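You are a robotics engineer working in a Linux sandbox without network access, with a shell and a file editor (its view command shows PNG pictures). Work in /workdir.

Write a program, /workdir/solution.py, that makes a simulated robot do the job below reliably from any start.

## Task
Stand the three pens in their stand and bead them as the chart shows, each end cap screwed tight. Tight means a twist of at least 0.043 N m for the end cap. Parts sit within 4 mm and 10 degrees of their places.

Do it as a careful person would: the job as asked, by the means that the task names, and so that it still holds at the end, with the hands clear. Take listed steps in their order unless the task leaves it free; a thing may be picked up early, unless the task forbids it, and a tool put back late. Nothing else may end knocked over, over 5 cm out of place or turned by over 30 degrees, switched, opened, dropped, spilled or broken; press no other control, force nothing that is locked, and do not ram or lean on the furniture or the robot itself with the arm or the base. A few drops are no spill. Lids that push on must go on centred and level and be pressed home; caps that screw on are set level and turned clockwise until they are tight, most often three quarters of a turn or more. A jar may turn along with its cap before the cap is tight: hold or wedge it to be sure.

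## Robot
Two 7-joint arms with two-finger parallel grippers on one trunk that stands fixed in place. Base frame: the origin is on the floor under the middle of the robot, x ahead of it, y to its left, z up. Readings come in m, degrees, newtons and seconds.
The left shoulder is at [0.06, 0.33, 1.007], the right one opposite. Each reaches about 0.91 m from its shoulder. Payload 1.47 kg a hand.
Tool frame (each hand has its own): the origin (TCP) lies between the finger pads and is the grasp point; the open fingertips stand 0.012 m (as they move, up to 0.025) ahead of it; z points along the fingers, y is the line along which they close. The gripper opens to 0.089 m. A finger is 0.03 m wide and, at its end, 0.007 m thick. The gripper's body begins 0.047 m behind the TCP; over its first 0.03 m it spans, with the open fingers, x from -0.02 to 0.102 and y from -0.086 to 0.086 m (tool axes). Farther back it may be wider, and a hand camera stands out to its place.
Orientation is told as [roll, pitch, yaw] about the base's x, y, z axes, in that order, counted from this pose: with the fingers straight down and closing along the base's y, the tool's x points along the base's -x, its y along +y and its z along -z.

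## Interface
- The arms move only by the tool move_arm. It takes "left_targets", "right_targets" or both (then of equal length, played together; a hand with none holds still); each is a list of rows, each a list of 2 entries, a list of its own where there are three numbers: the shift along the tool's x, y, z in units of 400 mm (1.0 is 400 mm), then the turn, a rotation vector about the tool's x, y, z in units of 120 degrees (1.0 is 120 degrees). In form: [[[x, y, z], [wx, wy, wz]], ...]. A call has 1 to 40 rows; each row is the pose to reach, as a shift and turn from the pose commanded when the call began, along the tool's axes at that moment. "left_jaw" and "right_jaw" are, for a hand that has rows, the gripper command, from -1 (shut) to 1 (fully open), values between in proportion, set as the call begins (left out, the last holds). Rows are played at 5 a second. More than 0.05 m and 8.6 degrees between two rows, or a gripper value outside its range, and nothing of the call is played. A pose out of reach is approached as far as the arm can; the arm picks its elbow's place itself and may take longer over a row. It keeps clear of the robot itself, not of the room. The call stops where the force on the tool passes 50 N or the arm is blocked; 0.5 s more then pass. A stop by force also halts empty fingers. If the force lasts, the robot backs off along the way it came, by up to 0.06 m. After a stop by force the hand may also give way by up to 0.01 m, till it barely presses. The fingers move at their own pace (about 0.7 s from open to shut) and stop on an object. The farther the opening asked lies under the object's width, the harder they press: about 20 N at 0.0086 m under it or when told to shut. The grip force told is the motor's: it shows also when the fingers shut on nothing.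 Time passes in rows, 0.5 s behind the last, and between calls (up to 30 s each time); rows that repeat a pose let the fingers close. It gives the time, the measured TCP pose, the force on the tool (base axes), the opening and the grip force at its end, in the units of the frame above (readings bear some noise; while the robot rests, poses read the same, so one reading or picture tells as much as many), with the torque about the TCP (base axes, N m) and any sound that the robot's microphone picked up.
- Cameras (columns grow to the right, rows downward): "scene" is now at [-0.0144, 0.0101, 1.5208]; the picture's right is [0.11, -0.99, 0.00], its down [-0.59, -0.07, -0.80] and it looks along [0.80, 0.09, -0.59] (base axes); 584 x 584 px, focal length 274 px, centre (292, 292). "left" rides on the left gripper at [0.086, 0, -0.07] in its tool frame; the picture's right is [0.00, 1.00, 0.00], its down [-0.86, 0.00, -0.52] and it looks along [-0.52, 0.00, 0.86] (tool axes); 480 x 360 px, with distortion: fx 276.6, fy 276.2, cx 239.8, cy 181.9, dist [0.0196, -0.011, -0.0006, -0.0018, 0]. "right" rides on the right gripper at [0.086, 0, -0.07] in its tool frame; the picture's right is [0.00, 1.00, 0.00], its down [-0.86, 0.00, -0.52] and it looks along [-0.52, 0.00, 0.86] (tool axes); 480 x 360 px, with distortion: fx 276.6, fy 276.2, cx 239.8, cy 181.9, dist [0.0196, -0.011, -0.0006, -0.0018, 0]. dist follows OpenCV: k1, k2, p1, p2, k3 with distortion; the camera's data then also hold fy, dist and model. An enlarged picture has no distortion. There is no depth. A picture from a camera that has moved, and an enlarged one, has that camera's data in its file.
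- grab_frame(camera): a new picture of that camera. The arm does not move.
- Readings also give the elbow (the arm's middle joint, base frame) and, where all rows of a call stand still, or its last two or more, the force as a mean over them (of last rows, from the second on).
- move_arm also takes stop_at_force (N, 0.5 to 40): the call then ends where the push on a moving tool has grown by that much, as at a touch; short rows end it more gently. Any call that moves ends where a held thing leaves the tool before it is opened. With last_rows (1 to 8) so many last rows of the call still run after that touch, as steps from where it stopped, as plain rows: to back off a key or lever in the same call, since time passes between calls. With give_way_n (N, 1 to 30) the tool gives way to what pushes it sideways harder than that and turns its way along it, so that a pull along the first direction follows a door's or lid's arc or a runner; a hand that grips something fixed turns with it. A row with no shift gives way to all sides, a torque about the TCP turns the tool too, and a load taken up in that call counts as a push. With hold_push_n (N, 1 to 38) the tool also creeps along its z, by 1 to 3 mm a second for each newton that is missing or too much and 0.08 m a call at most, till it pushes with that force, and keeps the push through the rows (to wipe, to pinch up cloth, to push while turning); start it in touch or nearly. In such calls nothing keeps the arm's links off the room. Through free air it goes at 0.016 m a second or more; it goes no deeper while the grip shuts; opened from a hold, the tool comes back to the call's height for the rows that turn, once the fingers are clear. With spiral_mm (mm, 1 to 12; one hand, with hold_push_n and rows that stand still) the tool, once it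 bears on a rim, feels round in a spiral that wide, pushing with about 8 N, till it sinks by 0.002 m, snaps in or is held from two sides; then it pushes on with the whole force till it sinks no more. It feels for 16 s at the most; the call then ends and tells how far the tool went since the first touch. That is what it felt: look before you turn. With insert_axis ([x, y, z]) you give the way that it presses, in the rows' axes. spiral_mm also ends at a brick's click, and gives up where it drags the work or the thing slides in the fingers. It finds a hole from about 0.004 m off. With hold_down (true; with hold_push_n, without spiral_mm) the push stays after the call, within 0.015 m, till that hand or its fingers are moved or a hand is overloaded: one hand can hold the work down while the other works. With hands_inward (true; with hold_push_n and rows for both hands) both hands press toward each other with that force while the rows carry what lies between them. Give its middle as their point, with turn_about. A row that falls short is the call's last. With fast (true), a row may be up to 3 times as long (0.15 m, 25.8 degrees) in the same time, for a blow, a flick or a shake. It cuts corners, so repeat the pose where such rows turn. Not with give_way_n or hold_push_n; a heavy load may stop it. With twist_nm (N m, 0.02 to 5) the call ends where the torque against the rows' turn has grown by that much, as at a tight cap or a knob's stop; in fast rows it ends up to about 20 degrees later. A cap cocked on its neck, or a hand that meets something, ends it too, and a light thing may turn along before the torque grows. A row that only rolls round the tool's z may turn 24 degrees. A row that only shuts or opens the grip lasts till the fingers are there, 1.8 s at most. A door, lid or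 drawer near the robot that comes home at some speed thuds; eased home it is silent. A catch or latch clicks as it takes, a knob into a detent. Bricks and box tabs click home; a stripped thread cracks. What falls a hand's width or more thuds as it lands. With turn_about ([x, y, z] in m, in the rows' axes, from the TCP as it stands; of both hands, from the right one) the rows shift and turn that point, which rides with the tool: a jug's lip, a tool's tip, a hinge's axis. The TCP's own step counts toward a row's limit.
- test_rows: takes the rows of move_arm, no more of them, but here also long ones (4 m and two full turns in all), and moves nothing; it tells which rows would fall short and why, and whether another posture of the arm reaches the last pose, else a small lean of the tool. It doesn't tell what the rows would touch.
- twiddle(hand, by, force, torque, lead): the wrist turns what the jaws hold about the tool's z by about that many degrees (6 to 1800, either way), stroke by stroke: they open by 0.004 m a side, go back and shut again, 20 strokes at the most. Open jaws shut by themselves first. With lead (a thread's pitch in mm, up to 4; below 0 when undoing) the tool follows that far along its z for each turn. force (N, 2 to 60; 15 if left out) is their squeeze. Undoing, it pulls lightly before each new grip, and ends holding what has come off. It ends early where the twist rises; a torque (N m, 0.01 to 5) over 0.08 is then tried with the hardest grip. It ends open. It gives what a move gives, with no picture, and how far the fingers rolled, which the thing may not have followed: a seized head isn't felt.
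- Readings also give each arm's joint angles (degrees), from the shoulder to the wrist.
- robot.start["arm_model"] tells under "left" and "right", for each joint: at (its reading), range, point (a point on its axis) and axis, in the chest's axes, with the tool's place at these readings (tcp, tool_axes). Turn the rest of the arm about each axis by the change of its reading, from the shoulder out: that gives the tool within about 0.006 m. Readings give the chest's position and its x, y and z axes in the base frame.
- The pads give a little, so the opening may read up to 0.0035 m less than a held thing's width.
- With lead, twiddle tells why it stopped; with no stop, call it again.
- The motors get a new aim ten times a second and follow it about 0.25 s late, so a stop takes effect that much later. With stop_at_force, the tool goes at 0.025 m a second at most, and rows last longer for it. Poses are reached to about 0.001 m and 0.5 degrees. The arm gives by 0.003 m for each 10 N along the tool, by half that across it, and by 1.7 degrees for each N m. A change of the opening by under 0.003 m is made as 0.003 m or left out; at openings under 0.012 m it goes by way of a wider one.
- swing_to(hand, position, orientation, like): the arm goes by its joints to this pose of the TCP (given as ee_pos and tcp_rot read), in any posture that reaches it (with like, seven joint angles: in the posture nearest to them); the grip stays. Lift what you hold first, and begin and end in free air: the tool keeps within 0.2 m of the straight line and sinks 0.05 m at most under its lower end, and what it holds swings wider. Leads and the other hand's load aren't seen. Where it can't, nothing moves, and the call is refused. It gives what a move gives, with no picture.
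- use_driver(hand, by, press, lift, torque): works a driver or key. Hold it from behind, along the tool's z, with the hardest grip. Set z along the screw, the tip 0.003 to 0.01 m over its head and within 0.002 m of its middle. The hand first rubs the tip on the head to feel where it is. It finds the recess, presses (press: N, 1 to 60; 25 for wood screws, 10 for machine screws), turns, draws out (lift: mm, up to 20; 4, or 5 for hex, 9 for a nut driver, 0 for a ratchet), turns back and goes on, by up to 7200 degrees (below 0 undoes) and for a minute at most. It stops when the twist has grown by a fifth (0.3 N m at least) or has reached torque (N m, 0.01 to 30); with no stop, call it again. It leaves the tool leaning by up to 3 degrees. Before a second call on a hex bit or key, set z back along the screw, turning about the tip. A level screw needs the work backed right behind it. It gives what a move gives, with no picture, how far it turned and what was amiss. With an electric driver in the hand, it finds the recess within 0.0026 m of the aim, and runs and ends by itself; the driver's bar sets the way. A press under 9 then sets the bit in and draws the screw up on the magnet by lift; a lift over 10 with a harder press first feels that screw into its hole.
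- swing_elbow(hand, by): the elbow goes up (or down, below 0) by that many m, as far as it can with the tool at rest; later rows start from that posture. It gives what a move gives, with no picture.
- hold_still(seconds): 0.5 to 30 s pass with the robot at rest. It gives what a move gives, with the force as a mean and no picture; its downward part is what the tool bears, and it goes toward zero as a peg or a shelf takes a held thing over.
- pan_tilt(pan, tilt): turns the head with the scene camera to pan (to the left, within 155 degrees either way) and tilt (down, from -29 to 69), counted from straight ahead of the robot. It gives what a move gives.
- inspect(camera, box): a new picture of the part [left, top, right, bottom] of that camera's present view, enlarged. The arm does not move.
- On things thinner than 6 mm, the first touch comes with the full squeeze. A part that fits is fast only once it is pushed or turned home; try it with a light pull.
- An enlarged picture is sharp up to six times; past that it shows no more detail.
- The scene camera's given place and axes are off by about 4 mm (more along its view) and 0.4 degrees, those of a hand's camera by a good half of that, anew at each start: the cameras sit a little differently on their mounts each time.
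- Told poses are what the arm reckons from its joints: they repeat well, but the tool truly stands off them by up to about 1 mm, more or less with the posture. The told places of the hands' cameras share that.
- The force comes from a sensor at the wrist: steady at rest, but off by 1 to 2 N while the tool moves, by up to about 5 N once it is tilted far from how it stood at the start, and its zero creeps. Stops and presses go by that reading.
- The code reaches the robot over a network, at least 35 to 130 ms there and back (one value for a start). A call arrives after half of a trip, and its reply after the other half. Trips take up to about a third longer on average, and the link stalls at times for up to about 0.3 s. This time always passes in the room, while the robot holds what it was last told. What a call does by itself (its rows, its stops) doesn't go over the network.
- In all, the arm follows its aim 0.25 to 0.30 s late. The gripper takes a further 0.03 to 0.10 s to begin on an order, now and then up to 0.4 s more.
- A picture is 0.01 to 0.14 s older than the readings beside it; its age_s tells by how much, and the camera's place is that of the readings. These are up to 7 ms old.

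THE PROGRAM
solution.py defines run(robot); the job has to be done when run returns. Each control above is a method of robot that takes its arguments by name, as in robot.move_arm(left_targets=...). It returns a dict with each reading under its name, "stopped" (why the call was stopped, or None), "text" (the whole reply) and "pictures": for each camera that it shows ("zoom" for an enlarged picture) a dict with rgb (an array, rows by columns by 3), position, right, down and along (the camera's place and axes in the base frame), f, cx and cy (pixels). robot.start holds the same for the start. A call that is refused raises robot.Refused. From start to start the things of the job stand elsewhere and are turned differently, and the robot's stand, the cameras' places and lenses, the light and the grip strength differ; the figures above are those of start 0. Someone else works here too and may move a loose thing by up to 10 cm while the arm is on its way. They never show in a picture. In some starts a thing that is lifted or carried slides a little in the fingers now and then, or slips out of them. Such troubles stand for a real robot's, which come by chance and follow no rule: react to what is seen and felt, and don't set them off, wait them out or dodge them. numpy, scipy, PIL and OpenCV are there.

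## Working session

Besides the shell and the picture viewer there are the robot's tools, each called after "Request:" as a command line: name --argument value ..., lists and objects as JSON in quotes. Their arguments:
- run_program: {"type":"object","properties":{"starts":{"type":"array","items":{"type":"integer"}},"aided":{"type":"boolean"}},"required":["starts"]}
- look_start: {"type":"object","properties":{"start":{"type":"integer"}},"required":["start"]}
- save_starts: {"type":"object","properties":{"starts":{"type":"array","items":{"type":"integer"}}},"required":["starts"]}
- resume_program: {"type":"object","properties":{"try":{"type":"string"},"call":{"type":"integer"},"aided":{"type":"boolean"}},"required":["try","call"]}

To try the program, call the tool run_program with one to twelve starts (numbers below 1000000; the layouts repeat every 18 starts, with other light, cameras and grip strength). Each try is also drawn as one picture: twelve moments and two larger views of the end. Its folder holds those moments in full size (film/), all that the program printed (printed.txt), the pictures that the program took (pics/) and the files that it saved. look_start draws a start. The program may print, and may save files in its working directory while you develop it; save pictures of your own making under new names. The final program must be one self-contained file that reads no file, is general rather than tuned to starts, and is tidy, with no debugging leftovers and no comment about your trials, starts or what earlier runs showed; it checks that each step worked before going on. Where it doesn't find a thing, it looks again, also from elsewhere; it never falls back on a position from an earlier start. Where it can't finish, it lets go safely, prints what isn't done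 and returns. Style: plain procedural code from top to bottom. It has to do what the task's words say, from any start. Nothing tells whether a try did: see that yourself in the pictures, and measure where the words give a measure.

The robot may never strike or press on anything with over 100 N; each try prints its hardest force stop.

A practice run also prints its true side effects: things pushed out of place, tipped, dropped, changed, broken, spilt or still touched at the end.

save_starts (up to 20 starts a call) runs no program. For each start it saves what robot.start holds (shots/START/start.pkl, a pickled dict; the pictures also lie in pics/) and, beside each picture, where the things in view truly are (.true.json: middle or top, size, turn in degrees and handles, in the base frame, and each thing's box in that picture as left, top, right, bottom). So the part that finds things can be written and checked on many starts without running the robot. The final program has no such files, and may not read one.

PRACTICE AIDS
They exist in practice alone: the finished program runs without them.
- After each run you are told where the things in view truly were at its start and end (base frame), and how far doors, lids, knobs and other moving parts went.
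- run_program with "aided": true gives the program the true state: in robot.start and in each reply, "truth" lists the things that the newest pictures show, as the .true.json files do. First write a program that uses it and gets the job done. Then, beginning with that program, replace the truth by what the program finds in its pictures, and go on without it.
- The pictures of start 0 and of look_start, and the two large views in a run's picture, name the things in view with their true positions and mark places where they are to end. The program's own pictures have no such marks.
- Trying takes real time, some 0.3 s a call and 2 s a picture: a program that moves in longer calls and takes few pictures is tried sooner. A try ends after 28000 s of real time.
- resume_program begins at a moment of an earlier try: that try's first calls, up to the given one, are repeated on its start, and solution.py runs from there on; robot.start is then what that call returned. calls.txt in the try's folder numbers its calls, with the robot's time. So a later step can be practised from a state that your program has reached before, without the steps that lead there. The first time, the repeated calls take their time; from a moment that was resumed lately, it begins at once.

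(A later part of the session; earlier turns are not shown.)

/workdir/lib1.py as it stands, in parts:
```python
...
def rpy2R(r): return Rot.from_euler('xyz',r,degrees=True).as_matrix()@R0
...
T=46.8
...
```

View /workdir/pics/m1.png

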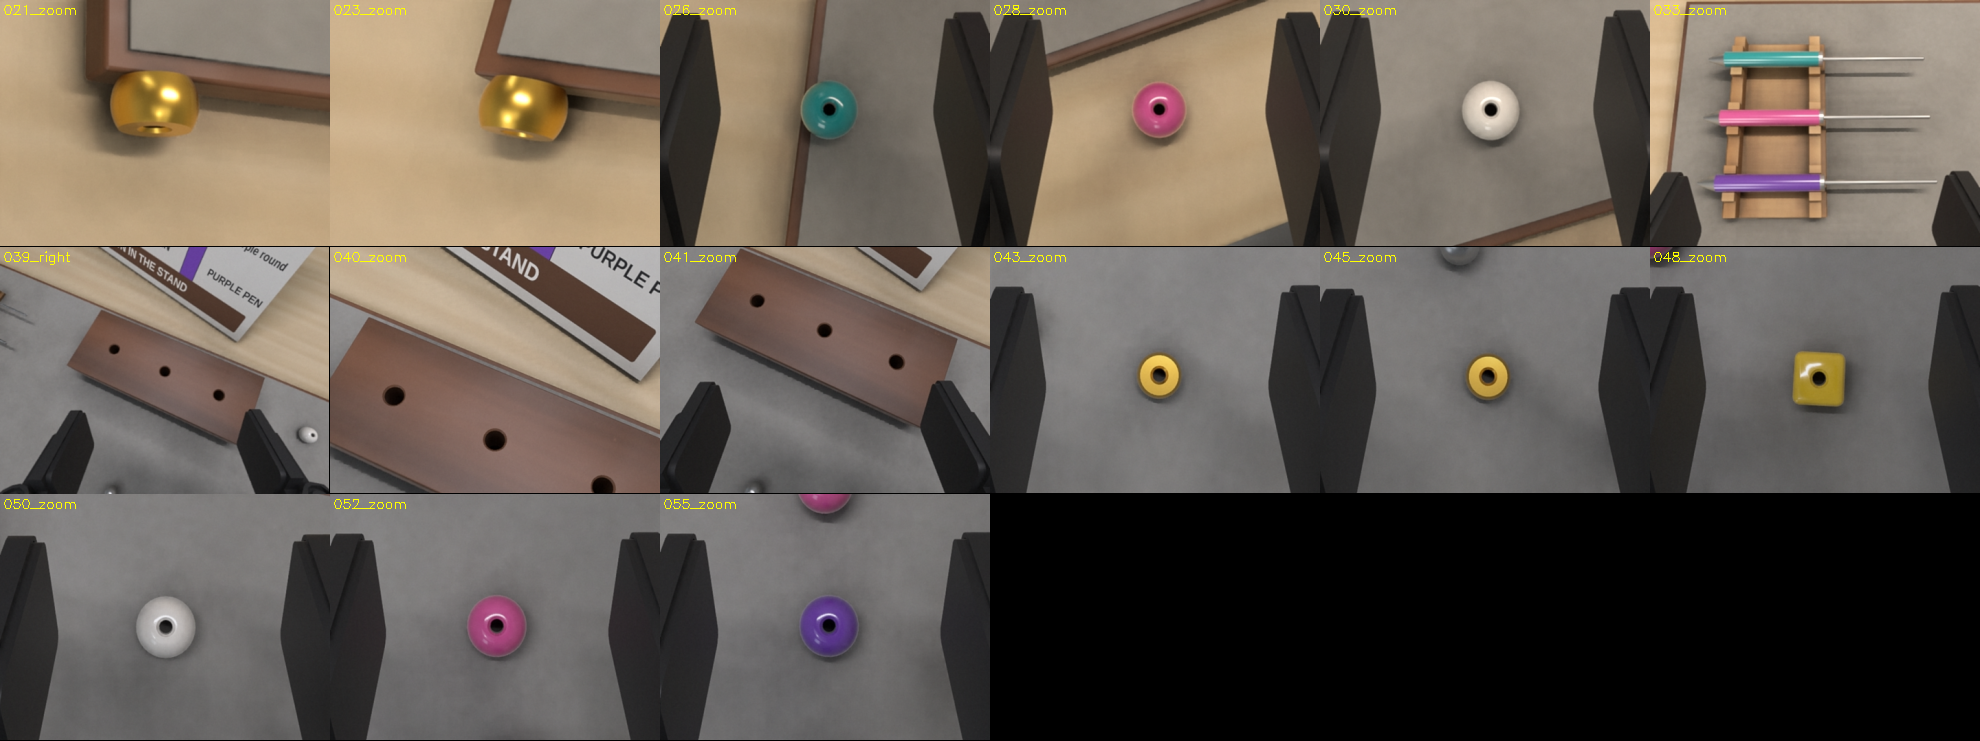

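View /workdir/pics/m.png

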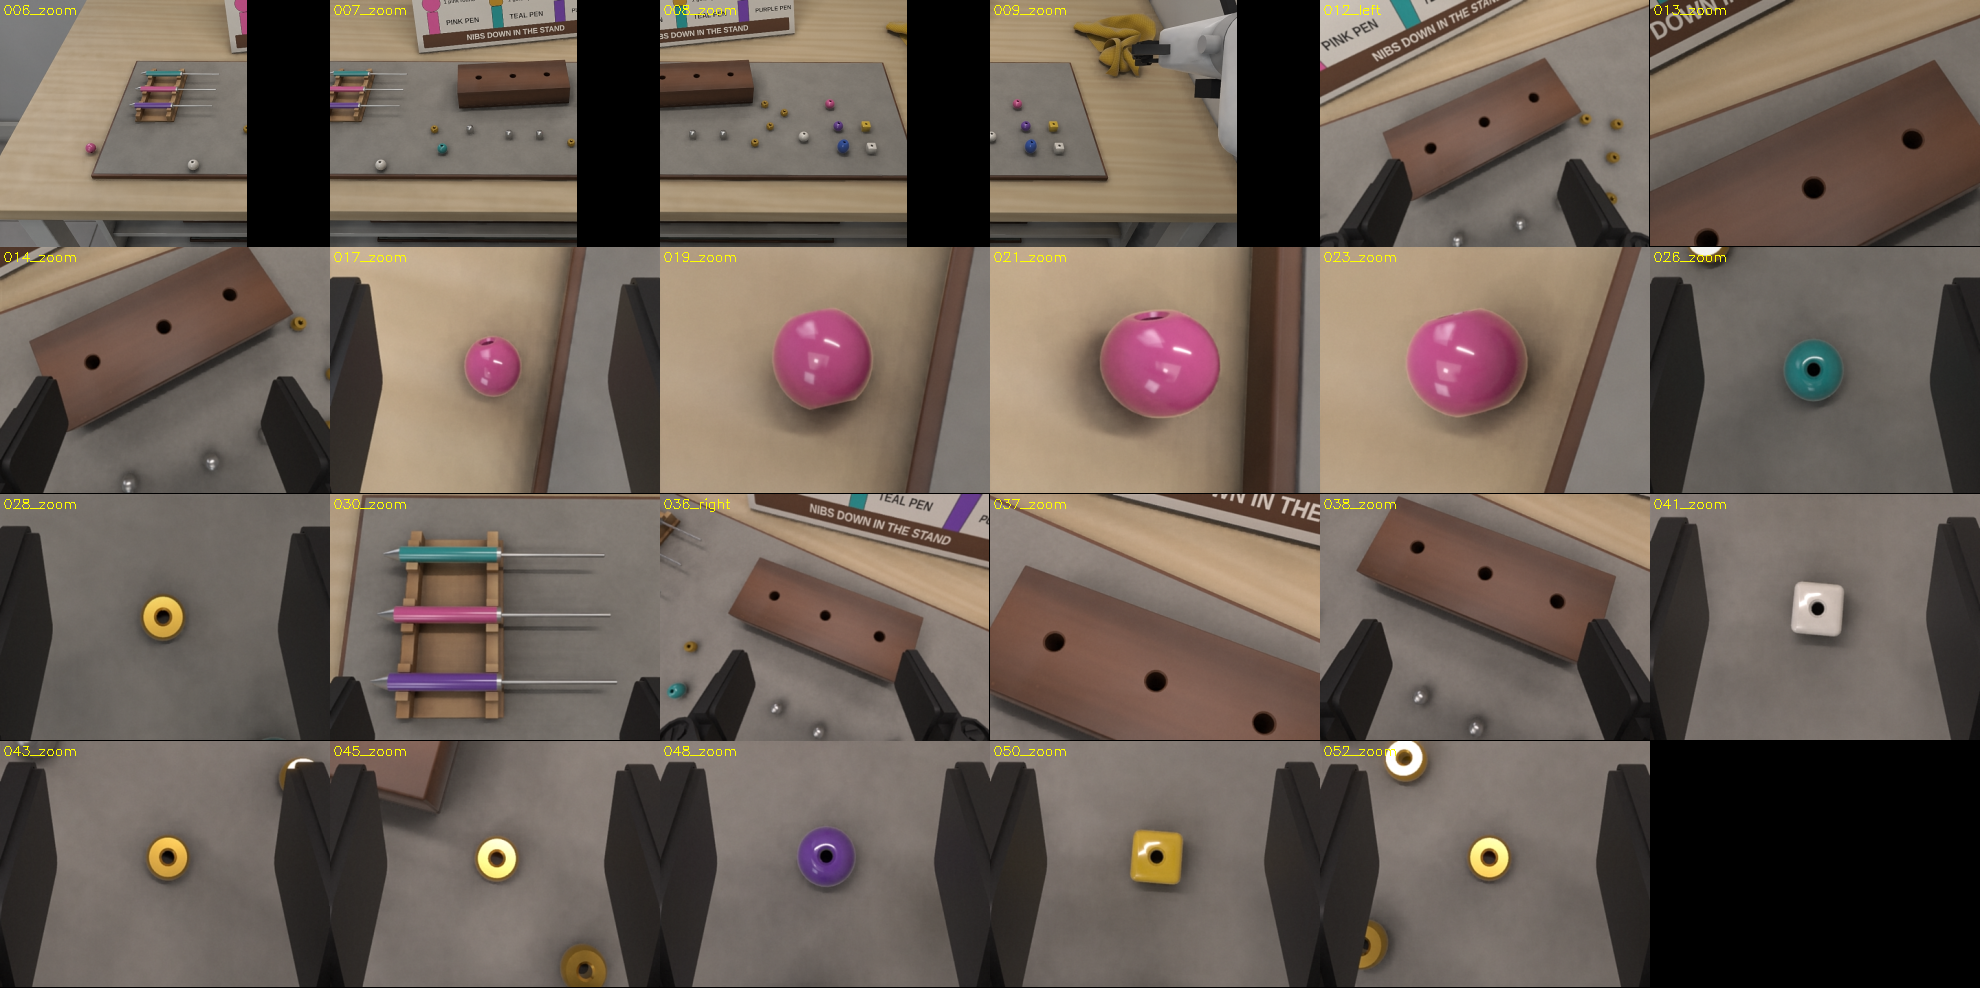

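```bash
cd /workdir && python3 - <<'E'
import pickle,numpy as np
from lib1 import rpy2R
for s in range(18):
    st=pickle.load(open(f'shots/{s}/start.pkl','rb'))
    o=[]
    for h in ('left','right'):
        c=st['pictures'][h]; R=rpy2R(st[h+'_tcp_rot']); p=np.array(st[h+'_ee_pos'])
        o.append(f"{(R.T@(np.array(c['position'])-p)).round(4)} {(R.T@np.array(c['along'])).round(3)} f{c['f']:.0f} {c['cx']:.0f},{c['cy']:.0f}")
    c=st['pictures']['scene']
    print(s,o[0],'|',o[1][:24],'| sc',np.round(c['position'],3),round(c['f']),st['chest position'],st['left_grip_width'])
print(st['pictures']['left'].keys())
E
```

```text
0 [ 0.0854  0.0012 -0.0703] [-0.516  0.001  0.856] f277 240,182 | [ 0.0857  0.0008 -0.0699 | sc [-0.014  0.01   1.521] 274 [-0.0, 0.0001, 1.007] 0.0887
1 [ 0.0861  0.0013 -0.0705] [-0.517 -0.     0.856] f277 240,182 | [ 0.0862  0.0006 -0.0696 | sc [-0.015 -0.015  1.521] 253 [0.0, -0.0001, 1.007] 0.0888
2 [ 0.0859  0.0009 -0.0703] [-0.517  0.     0.856] f277 240,182 | [ 0.086   0.0007 -0.0698 | sc [-1.500e-02  1.000e-03  1.518e+00] 286 [-0.0001, 0.0001, 1.0071] 0.0888
3 [ 0.0845 -0.0001 -0.0708] [-0.517  0.002  0.856] f277 240,182 | [ 0.0848  0.0003 -0.0695 | sc [-0.022  0.002  1.504] 259 [0.0, -0.0001, 1.007] 0.0888
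4 [ 0.0865  0.0009 -0.0702] [-0.517 -0.001  0.856] f277 240,182 | [ 0.0864  0.0002 -0.0694 | sc [-0.015  0.008  1.519] 280 [-0.0003, -0.0001, 1.0071] 0.0888
5 [ 0.0848 -0.0003 -0.0706] [-0.518 -0.001  0.856] f277 240,182 | [ 0.0847  0.0004 -0.07   | sc [-0.015  0.011  1.52 ] 240 [0.0001, 0.0001, 1.0071] 0.0888
6 [ 0.086   0.0006 -0.0703] [-0.518  0.001  0.856] f277 240,182 | [ 0.0861  0.0006 -0.0698 | sc [-0.022 -0.012  1.505] 258 [0.0001, -0.0001, 1.007] 0.0888
7 [ 0.0857 -0.0009 -0.0703] [-0.516 -0.001  0.857] f277 240,182 | [ 0.0854 -0.0006 -0.0698 | sc [-0.03  -0.012  1.495] 242 [0.0, -0.0002, 1.0069] 0.0888
8 [ 0.0843  0.0004 -0.0701] [-0.518 -0.     0.856] f277 240,182 | [ 0.0852  0.0006 -0.0694 | sc [-0.02   0.002  1.506] 245 [-0.0, -0.0001, 1.0069] 0.0888
9 [ 0.0857  0.0009 -0.0702] [-0.515  0.001  0.857] f277 240,182 | [ 0.086   0.0004 -0.0697 | sc [-0.014 -0.01   1.521] 222 [0.0001, -0.0, 1.0069] 0.0889
10 [ 0.0863 -0.0009 -0.0703] [-0.515  0.     0.857] f277 240,182 | [ 0.0859 -0.001  -0.0697 | sc [-0.016  0.015  1.519] 292 [-0.0002, -0.0001, 1.0072] 0.0889
11 [ 0.0857 -0.0012 -0.0705] [-0.516 -0.     0.857] f277 240,182 | [ 0.0853 -0.0008 -0.0696 | sc [-0.026 -0.007  1.499] 257 [-0.0, 0.0001, 1.0069] 0.0888
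12 [ 0.086   0.0009 -0.0704] [-0.518 -0.002  0.855] f277 240,182 | [ 0.0864  0.0004 -0.0698 | sc [-0.024  0.005  1.502] 265 [-0.0001, -0.0001, 1.0069] 0.0887
13 [ 0.0869 -0.0005 -0.0704] [-0.516  0.001  0.856] f277 240,182 | [ 0.086  -0.0006 -0.0698 | sc [-1.400e-02  1.000e-03  1.522e+00] 229 [-0.0002, -0.0002, 1.0069] 0.0887
14 [ 0.0848 -0.0005 -0.0706] [-0.518  0.     0.856] f277 240,182 | [ 0.085  -0.0004 -0.0698 | sc [-0.018 -0.004  1.512] 288 [0.0001, -0.0002, 1.0069] 0.0888
15 [ 0.0848  0.0003 -0.0704] [-0.518  0.     0.856] f277 240,182 | [ 0.0854  0.0006 -0.0699 | sc [-0.028 -0.008  1.497] 275 [-0.0, -0.0, 1.007] 0.0888
16 [ 0.0864  0.0011 -0.0705] [-0.516  0.001  0.856] f277 240,182 | [ 0.0862  0.0005 -0.0695 | sc [-0.021  0.007  1.507] 249 [0.0001, -0.0, 1.0071] 0.0887
17 [ 0.0862  0.0009 -0.0705] [-0.517  0.     0.856] f277 240,182 | [ 0.0864  0.0002 -0.0697 | sc [-0.016 -0.006  1.517] 250 [-0.0001, 0.0002, 1.007] 0.0888
dict_keys(['position', 'right', 'down', 'along', 'f', 'cx', 'cy', 'fy', 'dist', 'model', 'age_s', 'rgb'])
```

Request:
run_program --starts '[19,20,21,23,24,25,26,29,30,31,32,33]' --aided true

```text
start 19: the program ran to its end; ended at 42 s after 42 calls; force stops 0; side effects: none; picture: runs/012_start19/film.png
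truly, at the start (base frame, m): pen stand middle [0.775, -0.083, 0.771], turned 94.0 degrees; pink pen middle [0.753, 0.212, 0.771], turned 0.0 degrees; pink round bead middle [0.749, -0.33, 0.758], turned 130.0 degrees; gold spacer bead middle [0.657, 0.04, 0.754], turned 34.0 degrees; white cube bead middle [0.621, -0.383, 0.757], turned -90.0 degrees; gold spacer bead middle [0.687, -0.269, 0.754], turned -151.0 degrees; pink round bead middle [0.579, 0.046, 0.758], turned 100.0 degrees; teal pen middle [0.797, 0.212, 0.771], turned 0.0 degrees; gold spacer bead middle [0.638, -0.202, 0.754], turned -90.0 degrees; teal round bead middle [0.636, 0.153, 0.758], turned 30.0 degrees; yellow cube bead middle [0.673, -0.383, 0.757], turned -90.0 degrees; white round bead middle [0.672, -0.173, 0.758], turned 93.0 degrees; gold spacer bead middle [0.706, -0.216, 0.754], turned 10.0 degrees; purple pen middle [0.709, 0.212, 0.771], turned 0.0 degrees; purple round bead middle [0.673, -0.333, 0.758], turned -90.0 degrees; blue barrel bead middle [0.621, -0.333, 0.762], turned -90.0 degrees
truly, at the end (base frame, m): pen stand middle [0.798, -0.145, 0.771], turned 93.0 degrees; pink pen middle [0.753, 0.212, 0.771], turned 0.0 degrees; pink round bead middle [0.749, -0.33, 0.758], turned 130.0 degrees; white cube bead middle [0.621, -0.383, 0.757], turned -90.0 degrees; gold spacer bead middle [0.687, -0.269, 0.754], turned -151.0 degrees; teal pen middle [0.797, 0.212, 0.771], turned 0.0 degrees; gold spacer bead middle [0.638, -0.202, 0.754], turned -90.0 degrees; yellow cube bead middle [0.673, -0.383, 0.757], turned -90.0 degrees; white round bead middle [0.672, -0.173, 0.758], turned 93.0 degrees; gold spacer bead middle [0.706, -0.216, 0.754], turned 10.0 degrees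; purple pen middle [0.709, 0.212, 0.771], turned 0.0 degrees; purple round bead middle [0.673, -0.333, 0.758], turned -90.0 degrees; blue barrel bead middle [0.621, -0.333, 0.762], turned -90.0 degrees; gold spacer bead middle [0.706, -0.182, 0.754], turned 141.0 degrees; end cap middle [0.705, -0.065, 0.757], turned 150.0 degrees; end cap middle [0.615, -0.151, 0.757], turned -115.0 degrees
ik [-21. -19.  -0. 149.  11.   4. -12.] 0.0
3.5 left [0.5196 0.5199 1.0302] err [-0.4 -0.1  0.2] mm [-0.1 -0.2 -0. ] deg F [-0.2, -0.2, -0.1] M [0.03, -0.02, -0.06] w 0.0888 0.1 q [-21 -20   0 149  12   4 -13]  
ik [ -4. -21.  -0. 150.   8.   4.  -8.] 0.0
7.0 right [ 0.5501 -0.3707  1.0298] err [ 0.1 -0.7 -0.2] mm [ 0.1 -0.2  0.1] deg F [0.2, -0.4, -0.4] M [0.02, -0.02, 0.01] w 0.0888 0.0 q [ -3 -21  -1 150   7   4  -8]  
ik [30. 41. -0. 95. -0. -3.  0.] 0.0
10.4 left [ 0.7156 -0.0506  0.8886] err [-0.6 -1.6 -0.4] mm [-0.1  0.1 -0.1] deg F [-0.6, 0.0, -0.4] M [-0.01, -0.03, -0.06] w 0.0888 0.0 q [30 41  0 95 -1 -3  1]  
ik [-21. -19.  -0. 149.  11.   4. -12.] 0.0
24.4 left [0.5201 0.5194 1.0295] err [ 0.1 -0.6 -0.5] mm [0.  0.1 0.1] deg F [-0.4, -0.1, 0.1] M [0.0, -0.02, -0.08] w 0.0888 0.2 q [-20 -20  -1 149   8   4  -9]  
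ik [ 19.  30.  -0. 114.   0. -11.  -0.] 0.0
26.1 right [ 0.7112 -0.1054  0.8888] err [ 0.4 -0.2 -0.2] mm [ 0.   0.3 -0.2] deg F [0.2, -0.7, -0.2] M [0.06, 0.0, 0.06] w 0.0888 0.1 q [ 19  30   0 114   0 -10   0]  
ik [ -4. -21.  -0. 150.   8.   4.  -8.] 0.0
41.7 right [ 0.5494 -0.3698  1.0302] err [-0.6  0.2  0.2] mm [-0.1  0.  -0.1] deg F [0.1, -0.3, -0.1] M [0.04, 0.02, 0.04] w 0.05 0.0 q [ -4 -21   0 150   7   4  -7]

start 20: the program ran to its end; ended at 42 s after 42 calls; force stops 0; side effects: none; picture: runs/012_start20/film.png
truly, at the start (base frame, m): pen stand middle [0.798, -0.018, 0.771], turned -90.0 degrees; pink pen middle [0.753, 0.262, 0.771], turned 0.0 degrees; pink round bead middle [0.758, -0.328, 0.758], turned -79.0 degrees; gold spacer bead middle [0.579, 0.369, 0.754], turned 133.0 degrees; white cube bead middle [0.621, -0.333, 0.757], turned -90.0 degrees; gold spacer bead middle [0.798, -0.186, 0.754], turned -138.0 degrees; pink round bead middle [0.549, 0.148, 0.748], turned 101.0 degrees; teal pen middle [0.797, 0.262, 0.771], turned 0.0 degrees; gold spacer bead middle [0.703, -0.167, 0.754], turned -157.0 degrees; teal round bead middle [0.591, 0.319, 0.758], turned -80.0 degrees; yellow cube bead middle [0.673, -0.333, 0.757], turned -90.0 degrees; white round bead middle [0.656, -0.174, 0.758], turned 129.0 degrees; gold spacer bead middle [0.663, -0.128, 0.754], turned -48.0 degrees; purple pen middle [0.709, 0.262, 0.771], turned 0.0 degrees; purple round bead middle [0.673, -0.283, 0.758], turned -90.0 degrees; blue barrel bead middle [0.621, -0.283, 0.762], turned -90.0 degrees
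truly, at the end (base frame, m): pen stand middle [0.798, -0.018, 0.771], turned -90.0 degrees; pink pen middle [0.753, 0.262, 0.771], turned 0.0 degrees; pink round bead middle [0.758, -0.328, 0.758], turned -79.0 degrees; white cube bead middle [0.621, -0.333, 0.757], turned -90.0 degrees; gold spacer bead middle [0.798, -0.186, 0.754], turned -138.0 degrees; teal pen middle [0.797, 0.262, 0.771], turned 0.0 degrees; gold spacer bead middle [0.703, -0.167, 0.754], turned -157.0 degrees; yellow cube bead middle [0.673, -0.333, 0.757], turned -90.0 degrees; white round bead middle [0.656, -0.174, 0.758], turned 129.0 degrees; gold spacer bead middle [0.663, -0.128, 0.754], turned -48.0 degrees; purple pen middle [0.709, 0.262, 0.771], turned 0.0 degrees; purple round bead middle [0.673, -0.283, 0.758], turned -90.0 degrees; blue barrel bead middle [0.621, -0.283, 0.762], turned -90.0 degrees; gold spacer bead middle [0.735, -0.195, 0.754], turned 33.0 degrees; end cap middle [0.705, -0.009, 0.757], turned -118.0 degrees; end cap middle [0.652, -0.096, 0.757], turned -145.0 degrees
ik [-21. -19.  -0. 149.  11.   4. -12.] 0.0
3.3 left [0.5203 0.5198 1.0302] err [ 0.3 -0.2  0.2] mm [-0.2  0.   0.1] deg F [0.6, 0.6, -0.2] M [-0.07, 0.03, -0.05] w 0.0889 0.0 q [-20 -19  -1 148  11   4 -11]  
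ik [ -4. -21.  -0. 150.   8.   4.  -8.] 0.0
7.0 right [ 0.5495 -0.3705  1.0296] err [-0.5 -0.5 -0.4] mm [ 0.2 -0.  -0.1] deg F [-0.4, -2.3, -0.3] M [0.25, -0.06, 0.25] w 0.0889 0.1 q [ -3 -21  -1 150   7   4  -8]  
ik [25. 39. -0. 98. -0. -4.  0.] 0.0
10.3 left [0.7366 0.009  0.8894] err [ 0.1 -2.   0.4] mm [0.2 0.2 0. ] deg F [0.2, 0.3, -0.1] M [-0.06, 0.0, -0.05] w 0.0889 0.0 q [26 39  0 97  0 -3  0]  
ik [-21. -19.  -0. 149.  11.   4. -12.] 0.0
23.5 left [0.5199 0.5197 1.0298] err [-0.1 -0.3 -0.2] mm [ 0.   0.1 -0. ] deg F [0.6, 0.8, -0.2] M [-0.08, 0.03, -0.07] w 0.0889 0.1 q [-21 -20  -1 149  10   4 -11]  
ik [ 23.  37.  -0. 102.   0.  -6.  -0.] 0.0
25.6 right [ 0.7351 -0.0444  0.8892] err [-0.3  0.1  0.2] mm [ 0.1 -0.1  0.1] deg F [-0.5, -2.0, 0.1] M [0.21, -0.02, 0.19] w 0.0889 0.1 q [ 23  37   0 102   2  -6  -1]  
ik [ -4. -21.  -0. 150.   8.   4.  -8.] 0.0
42.4 right [ 0.5503 -0.37    1.0306] err [0.3 0.  0.6] mm [ 0.1 -0.1  0.1] deg F [-0.3, -2.0, -0.2] M [0.21, -0.04, 0.22] w 0.05 0.0 q [ -2 -21  -3 150   4   4  -6]

start 21: the program ran to its end; ended at 39 s after 42 calls; force stops 0; side effects: none; picture: runs/012_start21/film.png
truly, at the start (base frame, m): pen stand middle [0.799, 0.028, 0.771], turned -90.0 degrees; pink pen middle [0.753, 0.308, 0.771], turned 0.0 degrees; pink round bead middle [0.739, -0.313, 0.758], turned 94.0 degrees; gold spacer bead middle [0.543, 0.383, 0.744], turned -163.0 degrees; white cube bead middle [0.622, -0.287, 0.757], turned -90.0 degrees; gold spacer bead middle [0.64, -0.082, 0.754], turned -35.0 degrees; pink round bead middle [0.544, 0.269, 0.748], turned -19.0 degrees; teal pen middle [0.797, 0.308, 0.771], turned 0.0 degrees; gold spacer bead middle [0.709, -0.113, 0.754], turned -141.0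 degrees; teal round bead middle [0.578, 0.321, 0.758], turned 74.0 degrees; yellow cube bead middle [0.674, -0.287, 0.757], turned -90.0 degrees; white round bead middle [0.802, -0.178, 0.758], turned 154.0 degrees; gold spacer bead middle [0.637, -0.113, 0.754], turned 176.0 degrees; purple pen middle [0.709, 0.308, 0.771], turned 0.0 degrees; purple round bead middle [0.674, -0.237, 0.758], turned -90.0 degrees; blue barrel bead middle [0.622, -0.237, 0.762], turned -90.0 degrees
truly, at the end (base frame, m): pen stand middle [0.799, 0.028, 0.771], turned -90.0 degrees; pink pen middle [0.753, 0.308, 0.771], turned 0.0 degrees; pink round bead middle [0.739, -0.313, 0.758], turned 94.0 degrees; white cube bead middle [0.622, -0.287, 0.757], turned -90.0 degrees; gold spacer bead middle [0.64, -0.082, 0.754], turned -35.0 degrees; teal pen middle [0.797, 0.308, 0.771], turned 0.0 degrees; gold spacer bead middle [0.709, -0.113, 0.754], turned -141.0 degrees; yellow cube bead middle [0.674, -0.287, 0.757], turned -90.0 degrees; white round bead middle [0.802, -0.178, 0.758], turned 154.0 degrees; gold spacer bead middle [0.637, -0.113, 0.754], turned 176.0 degrees; purple pen middle [0.709, 0.308, 0.771], turned 0.0 degrees; purple round bead middle [0.674, -0.237, 0.758], turned -90.0 degrees; blue barrel bead middle [0.622, -0.237, 0.762], turned -90.0 degrees; gold spacer bead middle [0.698, -0.146, 0.754], turned 177.0 degrees; end cap middle [0.676, 0.021, 0.757], turned -41.0 degrees; end cap middle [0.654, -0.027, 0.757], turned 0.0 degrees
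ik [-21. -19.  -0. 149.  11.   4. -12.] 0.0
3.6 left [0.5195 0.52   1.0297] err [-0.5  0.  -0.3] mm [ 0.1 -0.2 -0. ] deg F [-0.3, -0.3, 0.0] M [0.04, -0.03, 0.02] w 0.0888 0.2 q [-21 -20   0 149  11   4 -12]  
ik [ -4. -21.  -0. 150.   8.   4.  -8.] 0.0
6.9 right [ 0.5502 -0.37    1.0295] err [ 0.2  0.  -0.5] mm [ 0.1  0.2 -0.1] deg F [0.2, -0.2, -0.1] M [0.01, 0.0, 0.03] w 0.0888 0.0 q [ -3 -21  -1 150   6   4  -7]  
ik [ 22.  36.  -0. 103.  -0.  -6.   0.] 0.0
10.2 left [0.7366 0.0543 0.8889] err [ 0.5  0.6 -0.1] mm [ 0.2  0.  -0. ] deg F [-0.3, 0.0, -0.2] M [0.01, -0.06, 0.01] w 0.0888 0.0 q [ 22  36   0 103   0  -6   0]  
ik [-21. -19.  -0. 149.  11.   4. -12.] 0.0
21.6 left [0.5199 0.5197 1.0296] err [-0.1 -0.3 -0.4] mm [-0.3 -0.3 -0.2] deg F [-0.5, -0.4, 0.4] M [0.03, -0.01, 0.04] w 0.0888 0.2 q [-19 -20  -2 149  11   4 -12]  
ik [26. 40. -0. 96. -0. -3. -0.] 0.0
23.5 right [ 7.371e-01 -8.000e-04  8.888e-01] err [-0.7  0.8 -0.2] mm [-0.2  0.1 -0.1] deg F [-0.5, -0.3, 0.6] M [0.0, 0.01, 0.04] w 0.0888 0.0 q [26 40 -1 96  0 -3  0]  
ik [ -4. -21.  -0. 150.   8.   4.  -8.] 0.0
39.4 right [ 0.5498 -0.3709  1.03  ] err [-0.2 -0.9  0. ] mm [-0.1  0.   0.2] deg F [0.2, -0.3, 0.4] M [0.03, 0.08, 0.03] w 0.05 0.0 q [ -3 -21  -1 150   7   4  -8]

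start 23: the program ran to its end; ended at 44 s after 42 calls; force stops 0; side effects: none; picture: runs/012_start23/film.png
truly, at the start (base frame, m): pen stand middle [0.798, 0.032, 0.771], turned -90.0 degrees; pink pen middle [0.753, 0.312, 0.771], turned 0.0 degrees; pink round bead middle [0.742, -0.303, 0.758], turned 138.0 degrees; gold spacer bead middle [0.646, 0.321, 0.754], turned -29.0 degrees; white cube bead middle [0.621, -0.283, 0.757], turned -90.0 degrees; gold spacer bead middle [0.793, -0.17, 0.754], turned -122.0 degrees; pink round bead middle [0.652, 0.145, 0.758], turned -132.0 degrees; teal pen middle [0.797, 0.312, 0.771], turned 0.0 degrees; gold spacer bead middle [0.628, -0.138, 0.754], turned 132.0 degrees; teal round bead middle [0.629, 0.402, 0.758], turned 165.0 degrees; yellow cube bead middle [0.673, -0.283, 0.757], turned -90.0 degrees; white round bead middle [0.623, -0.096, 0.758], turned 19.0 degrees; gold spacer bead middle [0.754, -0.146, 0.754], turned 46.0 degrees; purple pen middle [0.709, 0.312, 0.771], turned 0.0 degrees; purple round bead middle [0.673, -0.233, 0.758], turned -90.0 degrees; blue barrel bead middle [0.621, -0.233, 0.762], turned -90.0 degrees
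truly, at the end (base frame, m): pen stand middle [0.798, 0.032, 0.771], turned -90.0 degrees; pink pen middle [0.753, 0.312, 0.771], turned 0.0 degrees; pink round bead middle [0.742, -0.303, 0.758], turned 138.0 degrees; white cube bead middle [0.621, -0.283, 0.757], turned -90.0 degrees; gold spacer bead middle [0.793, -0.17, 0.754], turned -122.0 degrees; teal pen middle [0.797, 0.312, 0.771], turned 0.0 degrees; gold spacer bead middle [0.628, -0.138, 0.754], turned 132.0 degrees; yellow cube bead middle [0.673, -0.283, 0.757], turned -90.0 degrees; white round bead middle [0.623, -0.096, 0.758], turned 19.0 degrees; gold spacer bead middle [0.754, -0.146, 0.754], turned 46.0 degrees; purple pen middle [0.709, 0.312, 0.771], turned 0.0 degrees; purple round bead middle [0.673, -0.233, 0.758], turned -90.0 degrees; blue barrel bead middle [0.621, -0.233, 0.762], turned -90.0 degrees; gold spacer bead middle [0.688, -0.095, 0.754], turned -34.0 degrees; end cap middle [0.693, 0.018, 0.757], turned 18.0 degrees; end cap middle [0.674, -0.026, 0.757], turned -114.0 degrees
ik [-21. -19.  -0. 149.  11.   4. -12.] 0.0
3.4 left [0.5201 0.5201 1.0301] err [0.1 0.1 0.1] mm [-0.   0.2 -0. ] deg F [-0.3, -0.4, 0.5] M [0.0, 0.06, 0.05] w 0.0888 0.0 q [-21 -19  -1 148  10   5 -11]  
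ik [ -4. -21.  -0. 150.   8.   4.  -8.] 0.0
6.8 right [ 0.5503 -0.37    1.0298] err [ 0.3  0.  -0.2] mm [-0.  -0.1 -0.1] deg F [0.0, 0.0, -0.2] M [0.01, -0.03, 0.02] w 0.0888 0.2 q [ -4 -21   0 150   7   4  -7]  
ik [ 22.  36.  -0. 104.  -0.  -6.   0.] 0.0
10.5 left [0.7349 0.0556 0.8885] err [-0.1 -1.8 -0.5] mm [-0.2  0.3 -0. ] deg F [-0.8, -0.1, 0.3] M [-0.02, 0.0, 0.02] w 0.0888 0.2 q [ 22  36   0 103   0  -6   0]  
ik [-21. -19.  -0. 149.  11.   4. -12.] 0.0
24.0 left [0.5194 0.5201 1.0301] err [-0.6  0.1  0.1] mm [ 0.  -0.1 -0.3] deg F [0.1, 0.1, 0.0] M [-0.03, 0.04, 0.01] w 0.0888 0.1 q [-20 -20  -1 149  11   4 -12]  
ik [26. 40. -0. 96. -0. -3. -0.] 0.0
26.2 right [0.7375 0.0019 0.889 ] err [ 0.5 -0.2 -0. ] mm [0.  0.1 0. ] deg F [0.1, 0.2, -0.2] M [0.0, -0.01, 0.0] w 0.0888 0.0 q [26 40  0 96  0 -3 -1]  
ik [ -4. -21.  -0. 150.   8.   4.  -8.] 0.0
43.9 right [ 0.549  -0.3709  1.0298] err [-1.  -0.9 -0.2] mm [ 0.1 -0.   0.3] deg F [0.3, 0.0, -0.1] M [0.0, 0.02, 0.0] w 0.05 0.0 q [ -2 -21  -2 150   7   4  -8]

start 24: the program ran to its end; ended at 46 s after 42 calls; force stops 0; side effects: none; picture: runs/012_start24/film.png
truly, at the start (base frame, m): pen stand middle [0.798, -0.068, 0.771], turned -90.0 degrees; pink pen middle [0.753, 0.212, 0.771], turned 0.0 degrees; pink round bead middle [0.732, -0.412, 0.758], turned 65.0 degrees; gold spacer bead middle [0.612, 0.141, 0.754], turned -163.0 degrees; white cube bead middle [0.621, -0.383, 0.757], turned -90.0 degrees; gold spacer bead middle [0.699, -0.19, 0.754], turned 112.0 degrees; pink round bead middle [0.657, 0.181, 0.758], turned 13.0 degrees; teal pen middle [0.797, 0.212, 0.771], turned 0.0 degrees; gold spacer bead middle [0.615, -0.196, 0.754], turned -76.0 degrees;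 teal round bead middle [0.537, 0.139, 0.748], turned 18.0 degrees; yellow cube bead middle [0.673, -0.383, 0.757], turned -90.0 degrees; white round bead middle [0.654, -0.184, 0.758], turned 146.0 degrees; gold spacer bead middle [0.743, -0.197, 0.754], turned 178.0 degrees; purple pen middle [0.709, 0.212, 0.771], turned 0.0 degrees; purple round bead middle [0.673, -0.333, 0.758], turned -90.0 degrees; blue barrel bead middle [0.621, -0.333, 0.762], turned -90.0 degrees
truly, at the end (base frame, m): pen stand middle [0.798, -0.068, 0.771], turned -90.0 degrees; pink pen middle [0.753, 0.212, 0.771], turned 0.0 degrees; pink round bead middle [0.732, -0.412, 0.758], turned 65.0 degrees; white cube bead middle [0.621, -0.383, 0.757], turned -90.0 degrees; gold spacer bead middle [0.699, -0.19, 0.754], turned 112.0 degrees; teal pen middle [0.797, 0.212, 0.771], turned 0.0 degrees; gold spacer bead middle [0.615, -0.196, 0.754], turned -76.0 degrees; yellow cube bead middle [0.673, -0.383, 0.757], turned -90.0 degrees; white round bead middle [0.654, -0.184, 0.758], turned 146.0 degrees; gold spacer bead middle [0.743, -0.197, 0.754], turned 178.0 degrees; purple pen middle [0.709, 0.212, 0.771], turned 0.0 degrees; purple round bead middle [0.673, -0.333, 0.758], turned -90.0 degrees; blue barrel bead middle [0.621, -0.333, 0.762], turned -90.0 degrees; gold spacer bead middle [0.769, -0.262, 0.754], turned -113.0 degrees; end cap middle [0.723, 0.021, 0.757], turned -104.0 degrees; end cap middle [0.719, -0.059, 0.757], turned 136.0 degrees
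ik [-21. -19.  -0. 149.  11.   4. -12.] 0.0
3.5 left [0.5196 0.5197 1.0296] err [-0.4 -0.3 -0.4] mm [-0.2  0.1 -0. ] deg F [0.5, -0.5, -1.1] M [0.09, -0.07, 0.07] w 0.0888 0.1 q [-21 -20   0 149  11   4 -12]  
ik [ -4. -21.  -0. 150.   8.   4.  -8.] 0.0
7.1 right [ 0.5503 -0.3698  1.0297] err [ 0.3  0.2 -0.3] mm [-0.   0.  -0.1] deg F [-0.7, -0.5, -2.1] M [0.04, -0.3, 0.05] w 0.0888 0.1 q [ -4 -21   0 150   7   4  -8]  
ik [28. 43. -0. 91. -0. -1.  0.] 0.0
11.8 left [ 0.7393 -0.0338  0.8898] err [1.1 1.9 0.8] mm [ 0.1 -0.2  0.2] deg F [0.3, -1.0, -1.0] M [0.04, -0.05, 0.06] w 0.0888 0.0 q [28 43  0 91 -2 -1  2]  
ik [-21. -19.  -0. 149.  11.   4. -12.] 0.0
25.4 left [0.5204 0.5191 1.0304] err [ 0.4 -0.9  0.4] mm [-0.1  0.2 -0.2] deg F [0.3, -0.6, -0.6] M [0.08, -0.03, 0.07] w 0.0888 0.1 q [-21 -19   0 148  11   4 -12]  
ik [ 20.  34.  -0. 107.   0.  -8.  -0.] 0.0
27.5 right [ 0.7341 -0.0904  0.8891] err [0.1 0.3 0.1] mm [ 0.2  0.1 -0. ] deg F [-0.7, -0.2, -2.2] M [0.12, -0.3, -0.01] w 0.0888 0.0 q [ 19  34   0 107  -3  -8   3]  
ik [ -4. -21.  -0. 150.   8.   4.  -8.] 0.0
45.7 right [ 0.5491 -0.3699  1.0298] err [-0.9  0.1 -0.2] mm [-0.1  0.  -0.1] deg F [-0.2, -0.8, -2.3] M [0.08, -0.26, 0.09] w 0.05 0.1 q [ -4 -21   0 150   7   4  -8]

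start 25: the program ran to its end; ended at 45 s after 42 calls; force stops 0; side effects: none; picture: runs/012_start25/film.png
truly, at the start (base frame, m): pen stand middle [0.798, -0.068, 0.771], turned -90.0 degrees; pink pen middle [0.753, 0.212, 0.771], turned 0.0 degrees; pink round bead middle [0.713, -0.429, 0.758], turned -165.0 degrees; gold spacer bead middle [0.66, 0.192, 0.754], turned -113.0 degrees; white cube bead middle [0.621, -0.383, 0.757], turned -90.0 degrees; gold spacer bead middle [0.695, -0.174, 0.754], turned -146.0 degrees; pink round bead middle [0.602, 0.307, 0.758], turned 142.0 degrees; teal pen middle [0.797, 0.212, 0.771], turned 0.0 degrees; gold spacer bead middle [0.609, -0.176, 0.754], turned 67.0 degrees; teal round bead middle [0.668, 0.126, 0.758], turned 16.0 degrees; yellow cube bead middle [0.673, -0.383, 0.757], turned -90.0 degrees; white round bead middle [0.668, -0.245, 0.758], turned 103.0 degrees; gold spacer bead middle [0.637, -0.287, 0.754], turned 36.0 degrees; purple pen middle [0.709, 0.212, 0.771], turned 0.0 degrees; purple round bead middle [0.673, -0.333, 0.758], turned -90.0 degrees; blue barrel bead middle [0.621, -0.333, 0.762], turned -90.0 degrees
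truly, at the end (base frame, m): pen stand middle [0.798, -0.068, 0.771], turned -90.0 degrees; pink pen middle [0.753, 0.212, 0.771], turned 0.0 degrees; pink round bead middle [0.713, -0.429, 0.758], turned -165.0 degrees; white cube bead middle [0.621, -0.383, 0.757], turned -90.0 degrees; gold spacer bead middle [0.695, -0.174, 0.754], turned -146.0 degrees; teal pen middle [0.797, 0.212, 0.771], turned 0.0 degrees; gold spacer bead middle [0.609, -0.176, 0.754], turned 67.0 degrees; yellow cube bead middle [0.673, -0.383, 0.757], turned -90.0 degrees; white round bead middle [0.668, -0.245, 0.758], turned 103.0 degrees; gold spacer bead middle [0.637, -0.287, 0.754], turned 36.0 degrees; purple pen middle [0.709, 0.212, 0.771], turned 0.0 degrees; purple round bead middle [0.673, -0.333, 0.758], turned -90.0 degrees; blue barrel bead middle [0.621, -0.333, 0.762], turned -90.0 degrees; gold spacer bead middle [0.759, -0.214, 0.754], turned 13.0 degrees; end cap middle [0.696, -0.052, 0.757], turned -76.0 degrees; end cap middle [0.667, -0.09, 0.757], turned 150.0 degrees
ik [-21. -19.  -0. 149.  11.   4. -12.] 0.0
3.5 left [0.5196 0.5199 1.0296] err [-0.4 -0.1 -0.4] mm [ 0.  -0.1 -0.1] deg F [-0.3, -0.9, 0.5] M [0.06, 0.02, 0.05] w 0.0889 0.0 q [-21 -20   0 149  12   4 -13]  
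ik [ -4. -21.  -0. 150.   8.   4.  -8.] 0.0
7.0 right [ 0.55   -0.3706  1.0301] err [ 0.  -0.6  0.1] mm [-0.1 -0.1 -0.3] deg F [0.0, -0.7, -0.3] M [0.05, -0.03, 0.13] w 0.0889 0.1 q [ -4 -21   0 150   6   4  -6]  
ik [28. 43. -0. 91. -0. -1.  0.] 0.0
11.8 left [ 0.7381 -0.0347  0.8893] err [-0.1  1.   0.3] mm [-0.   0.1 -0.1] deg F [-0.6, 0.7, 0.4] M [-0.05, -0.02, -0.05] w 0.0889 0.0 q [28 43  0 91  0 -1  0]  
ik [-21. -19.  -0. 149.  11.   4. -12.] 0.0
26.0 left [0.5203 0.5203 1.0303] err [0.3 0.3 0.3] mm [-0.1 -0.  -0.2] deg F [-0.5, -0.6, 0.6] M [0.04, 0.01, 0.04] w 0.0889 0.0 q [-19 -19  -2 148  10   4 -11]  
ik [ 20.  34.  -0. 107.   0.  -8.  -0.] 0.0
27.9 right [ 0.7342 -0.0904  0.8888] err [ 0.2  0.3 -0.2] mm [ 0.1  0.2 -0.1] deg F [-0.1, -0.3, 0.0] M [0.02, 0.0, 0.08] w 0.0889 0.0 q [ 19  34   0 107  -3  -8   3]  
ik [ -4. -21.  -0. 150.   8.   4.  -8.] 0.0
44.9 right [ 0.55   -0.3703  1.0298] err [ 0.  -0.3 -0.2] mm [-0.3  0.  -0.1] deg F [-0.4, -0.8, -0.1] M [0.06, -0.04, 0.14] w 0.0499 0.1 q [ -4 -21   0 150   6   4  -7]

start 26: the program ran to its end; ended at 42 s after 42 calls; force stops 0; side effects: none; picture: runs/012_start26/film.png
truly, at the start (base frame, m): pen stand middle [0.798, -0.018, 0.771], turned -90.0 degrees; pink pen middle [0.753, 0.262, 0.771], turned 0.0 degrees; pink round bead middle [0.737, -0.37, 0.758], turned -82.0 degrees; gold spacer bead middle [0.59, 0.09, 0.754], turned 73.0 degrees; white cube bead middle [0.621, -0.333, 0.757], turned -90.0 degrees; gold spacer bead middle [0.756, -0.197, 0.754], turned -119.0 degrees; pink round bead middle [0.553, 0.356, 0.748], turned 143.0 degrees; teal pen middle [0.797, 0.262, 0.771], turned 0.0 degrees; gold spacer bead middle [0.703, -0.132, 0.754], turned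 -50.0 degrees; teal round bead middle [0.62, 0.153, 0.758], turned -131.0 degrees; yellow cube bead middle [0.673, -0.333, 0.757], turned -90.0 degrees; white round bead middle [0.641, -0.144, 0.758], turned -96.0 degrees; gold spacer bead middle [0.759, -0.149, 0.754], turned -46.0 degrees; purple pen middle [0.709, 0.262, 0.771], turned 0.0 degrees; purple round bead middle [0.673, -0.283, 0.758], turned -90.0 degrees; blue barrel bead middle [0.621, -0.283, 0.762], turned -90.0 degrees
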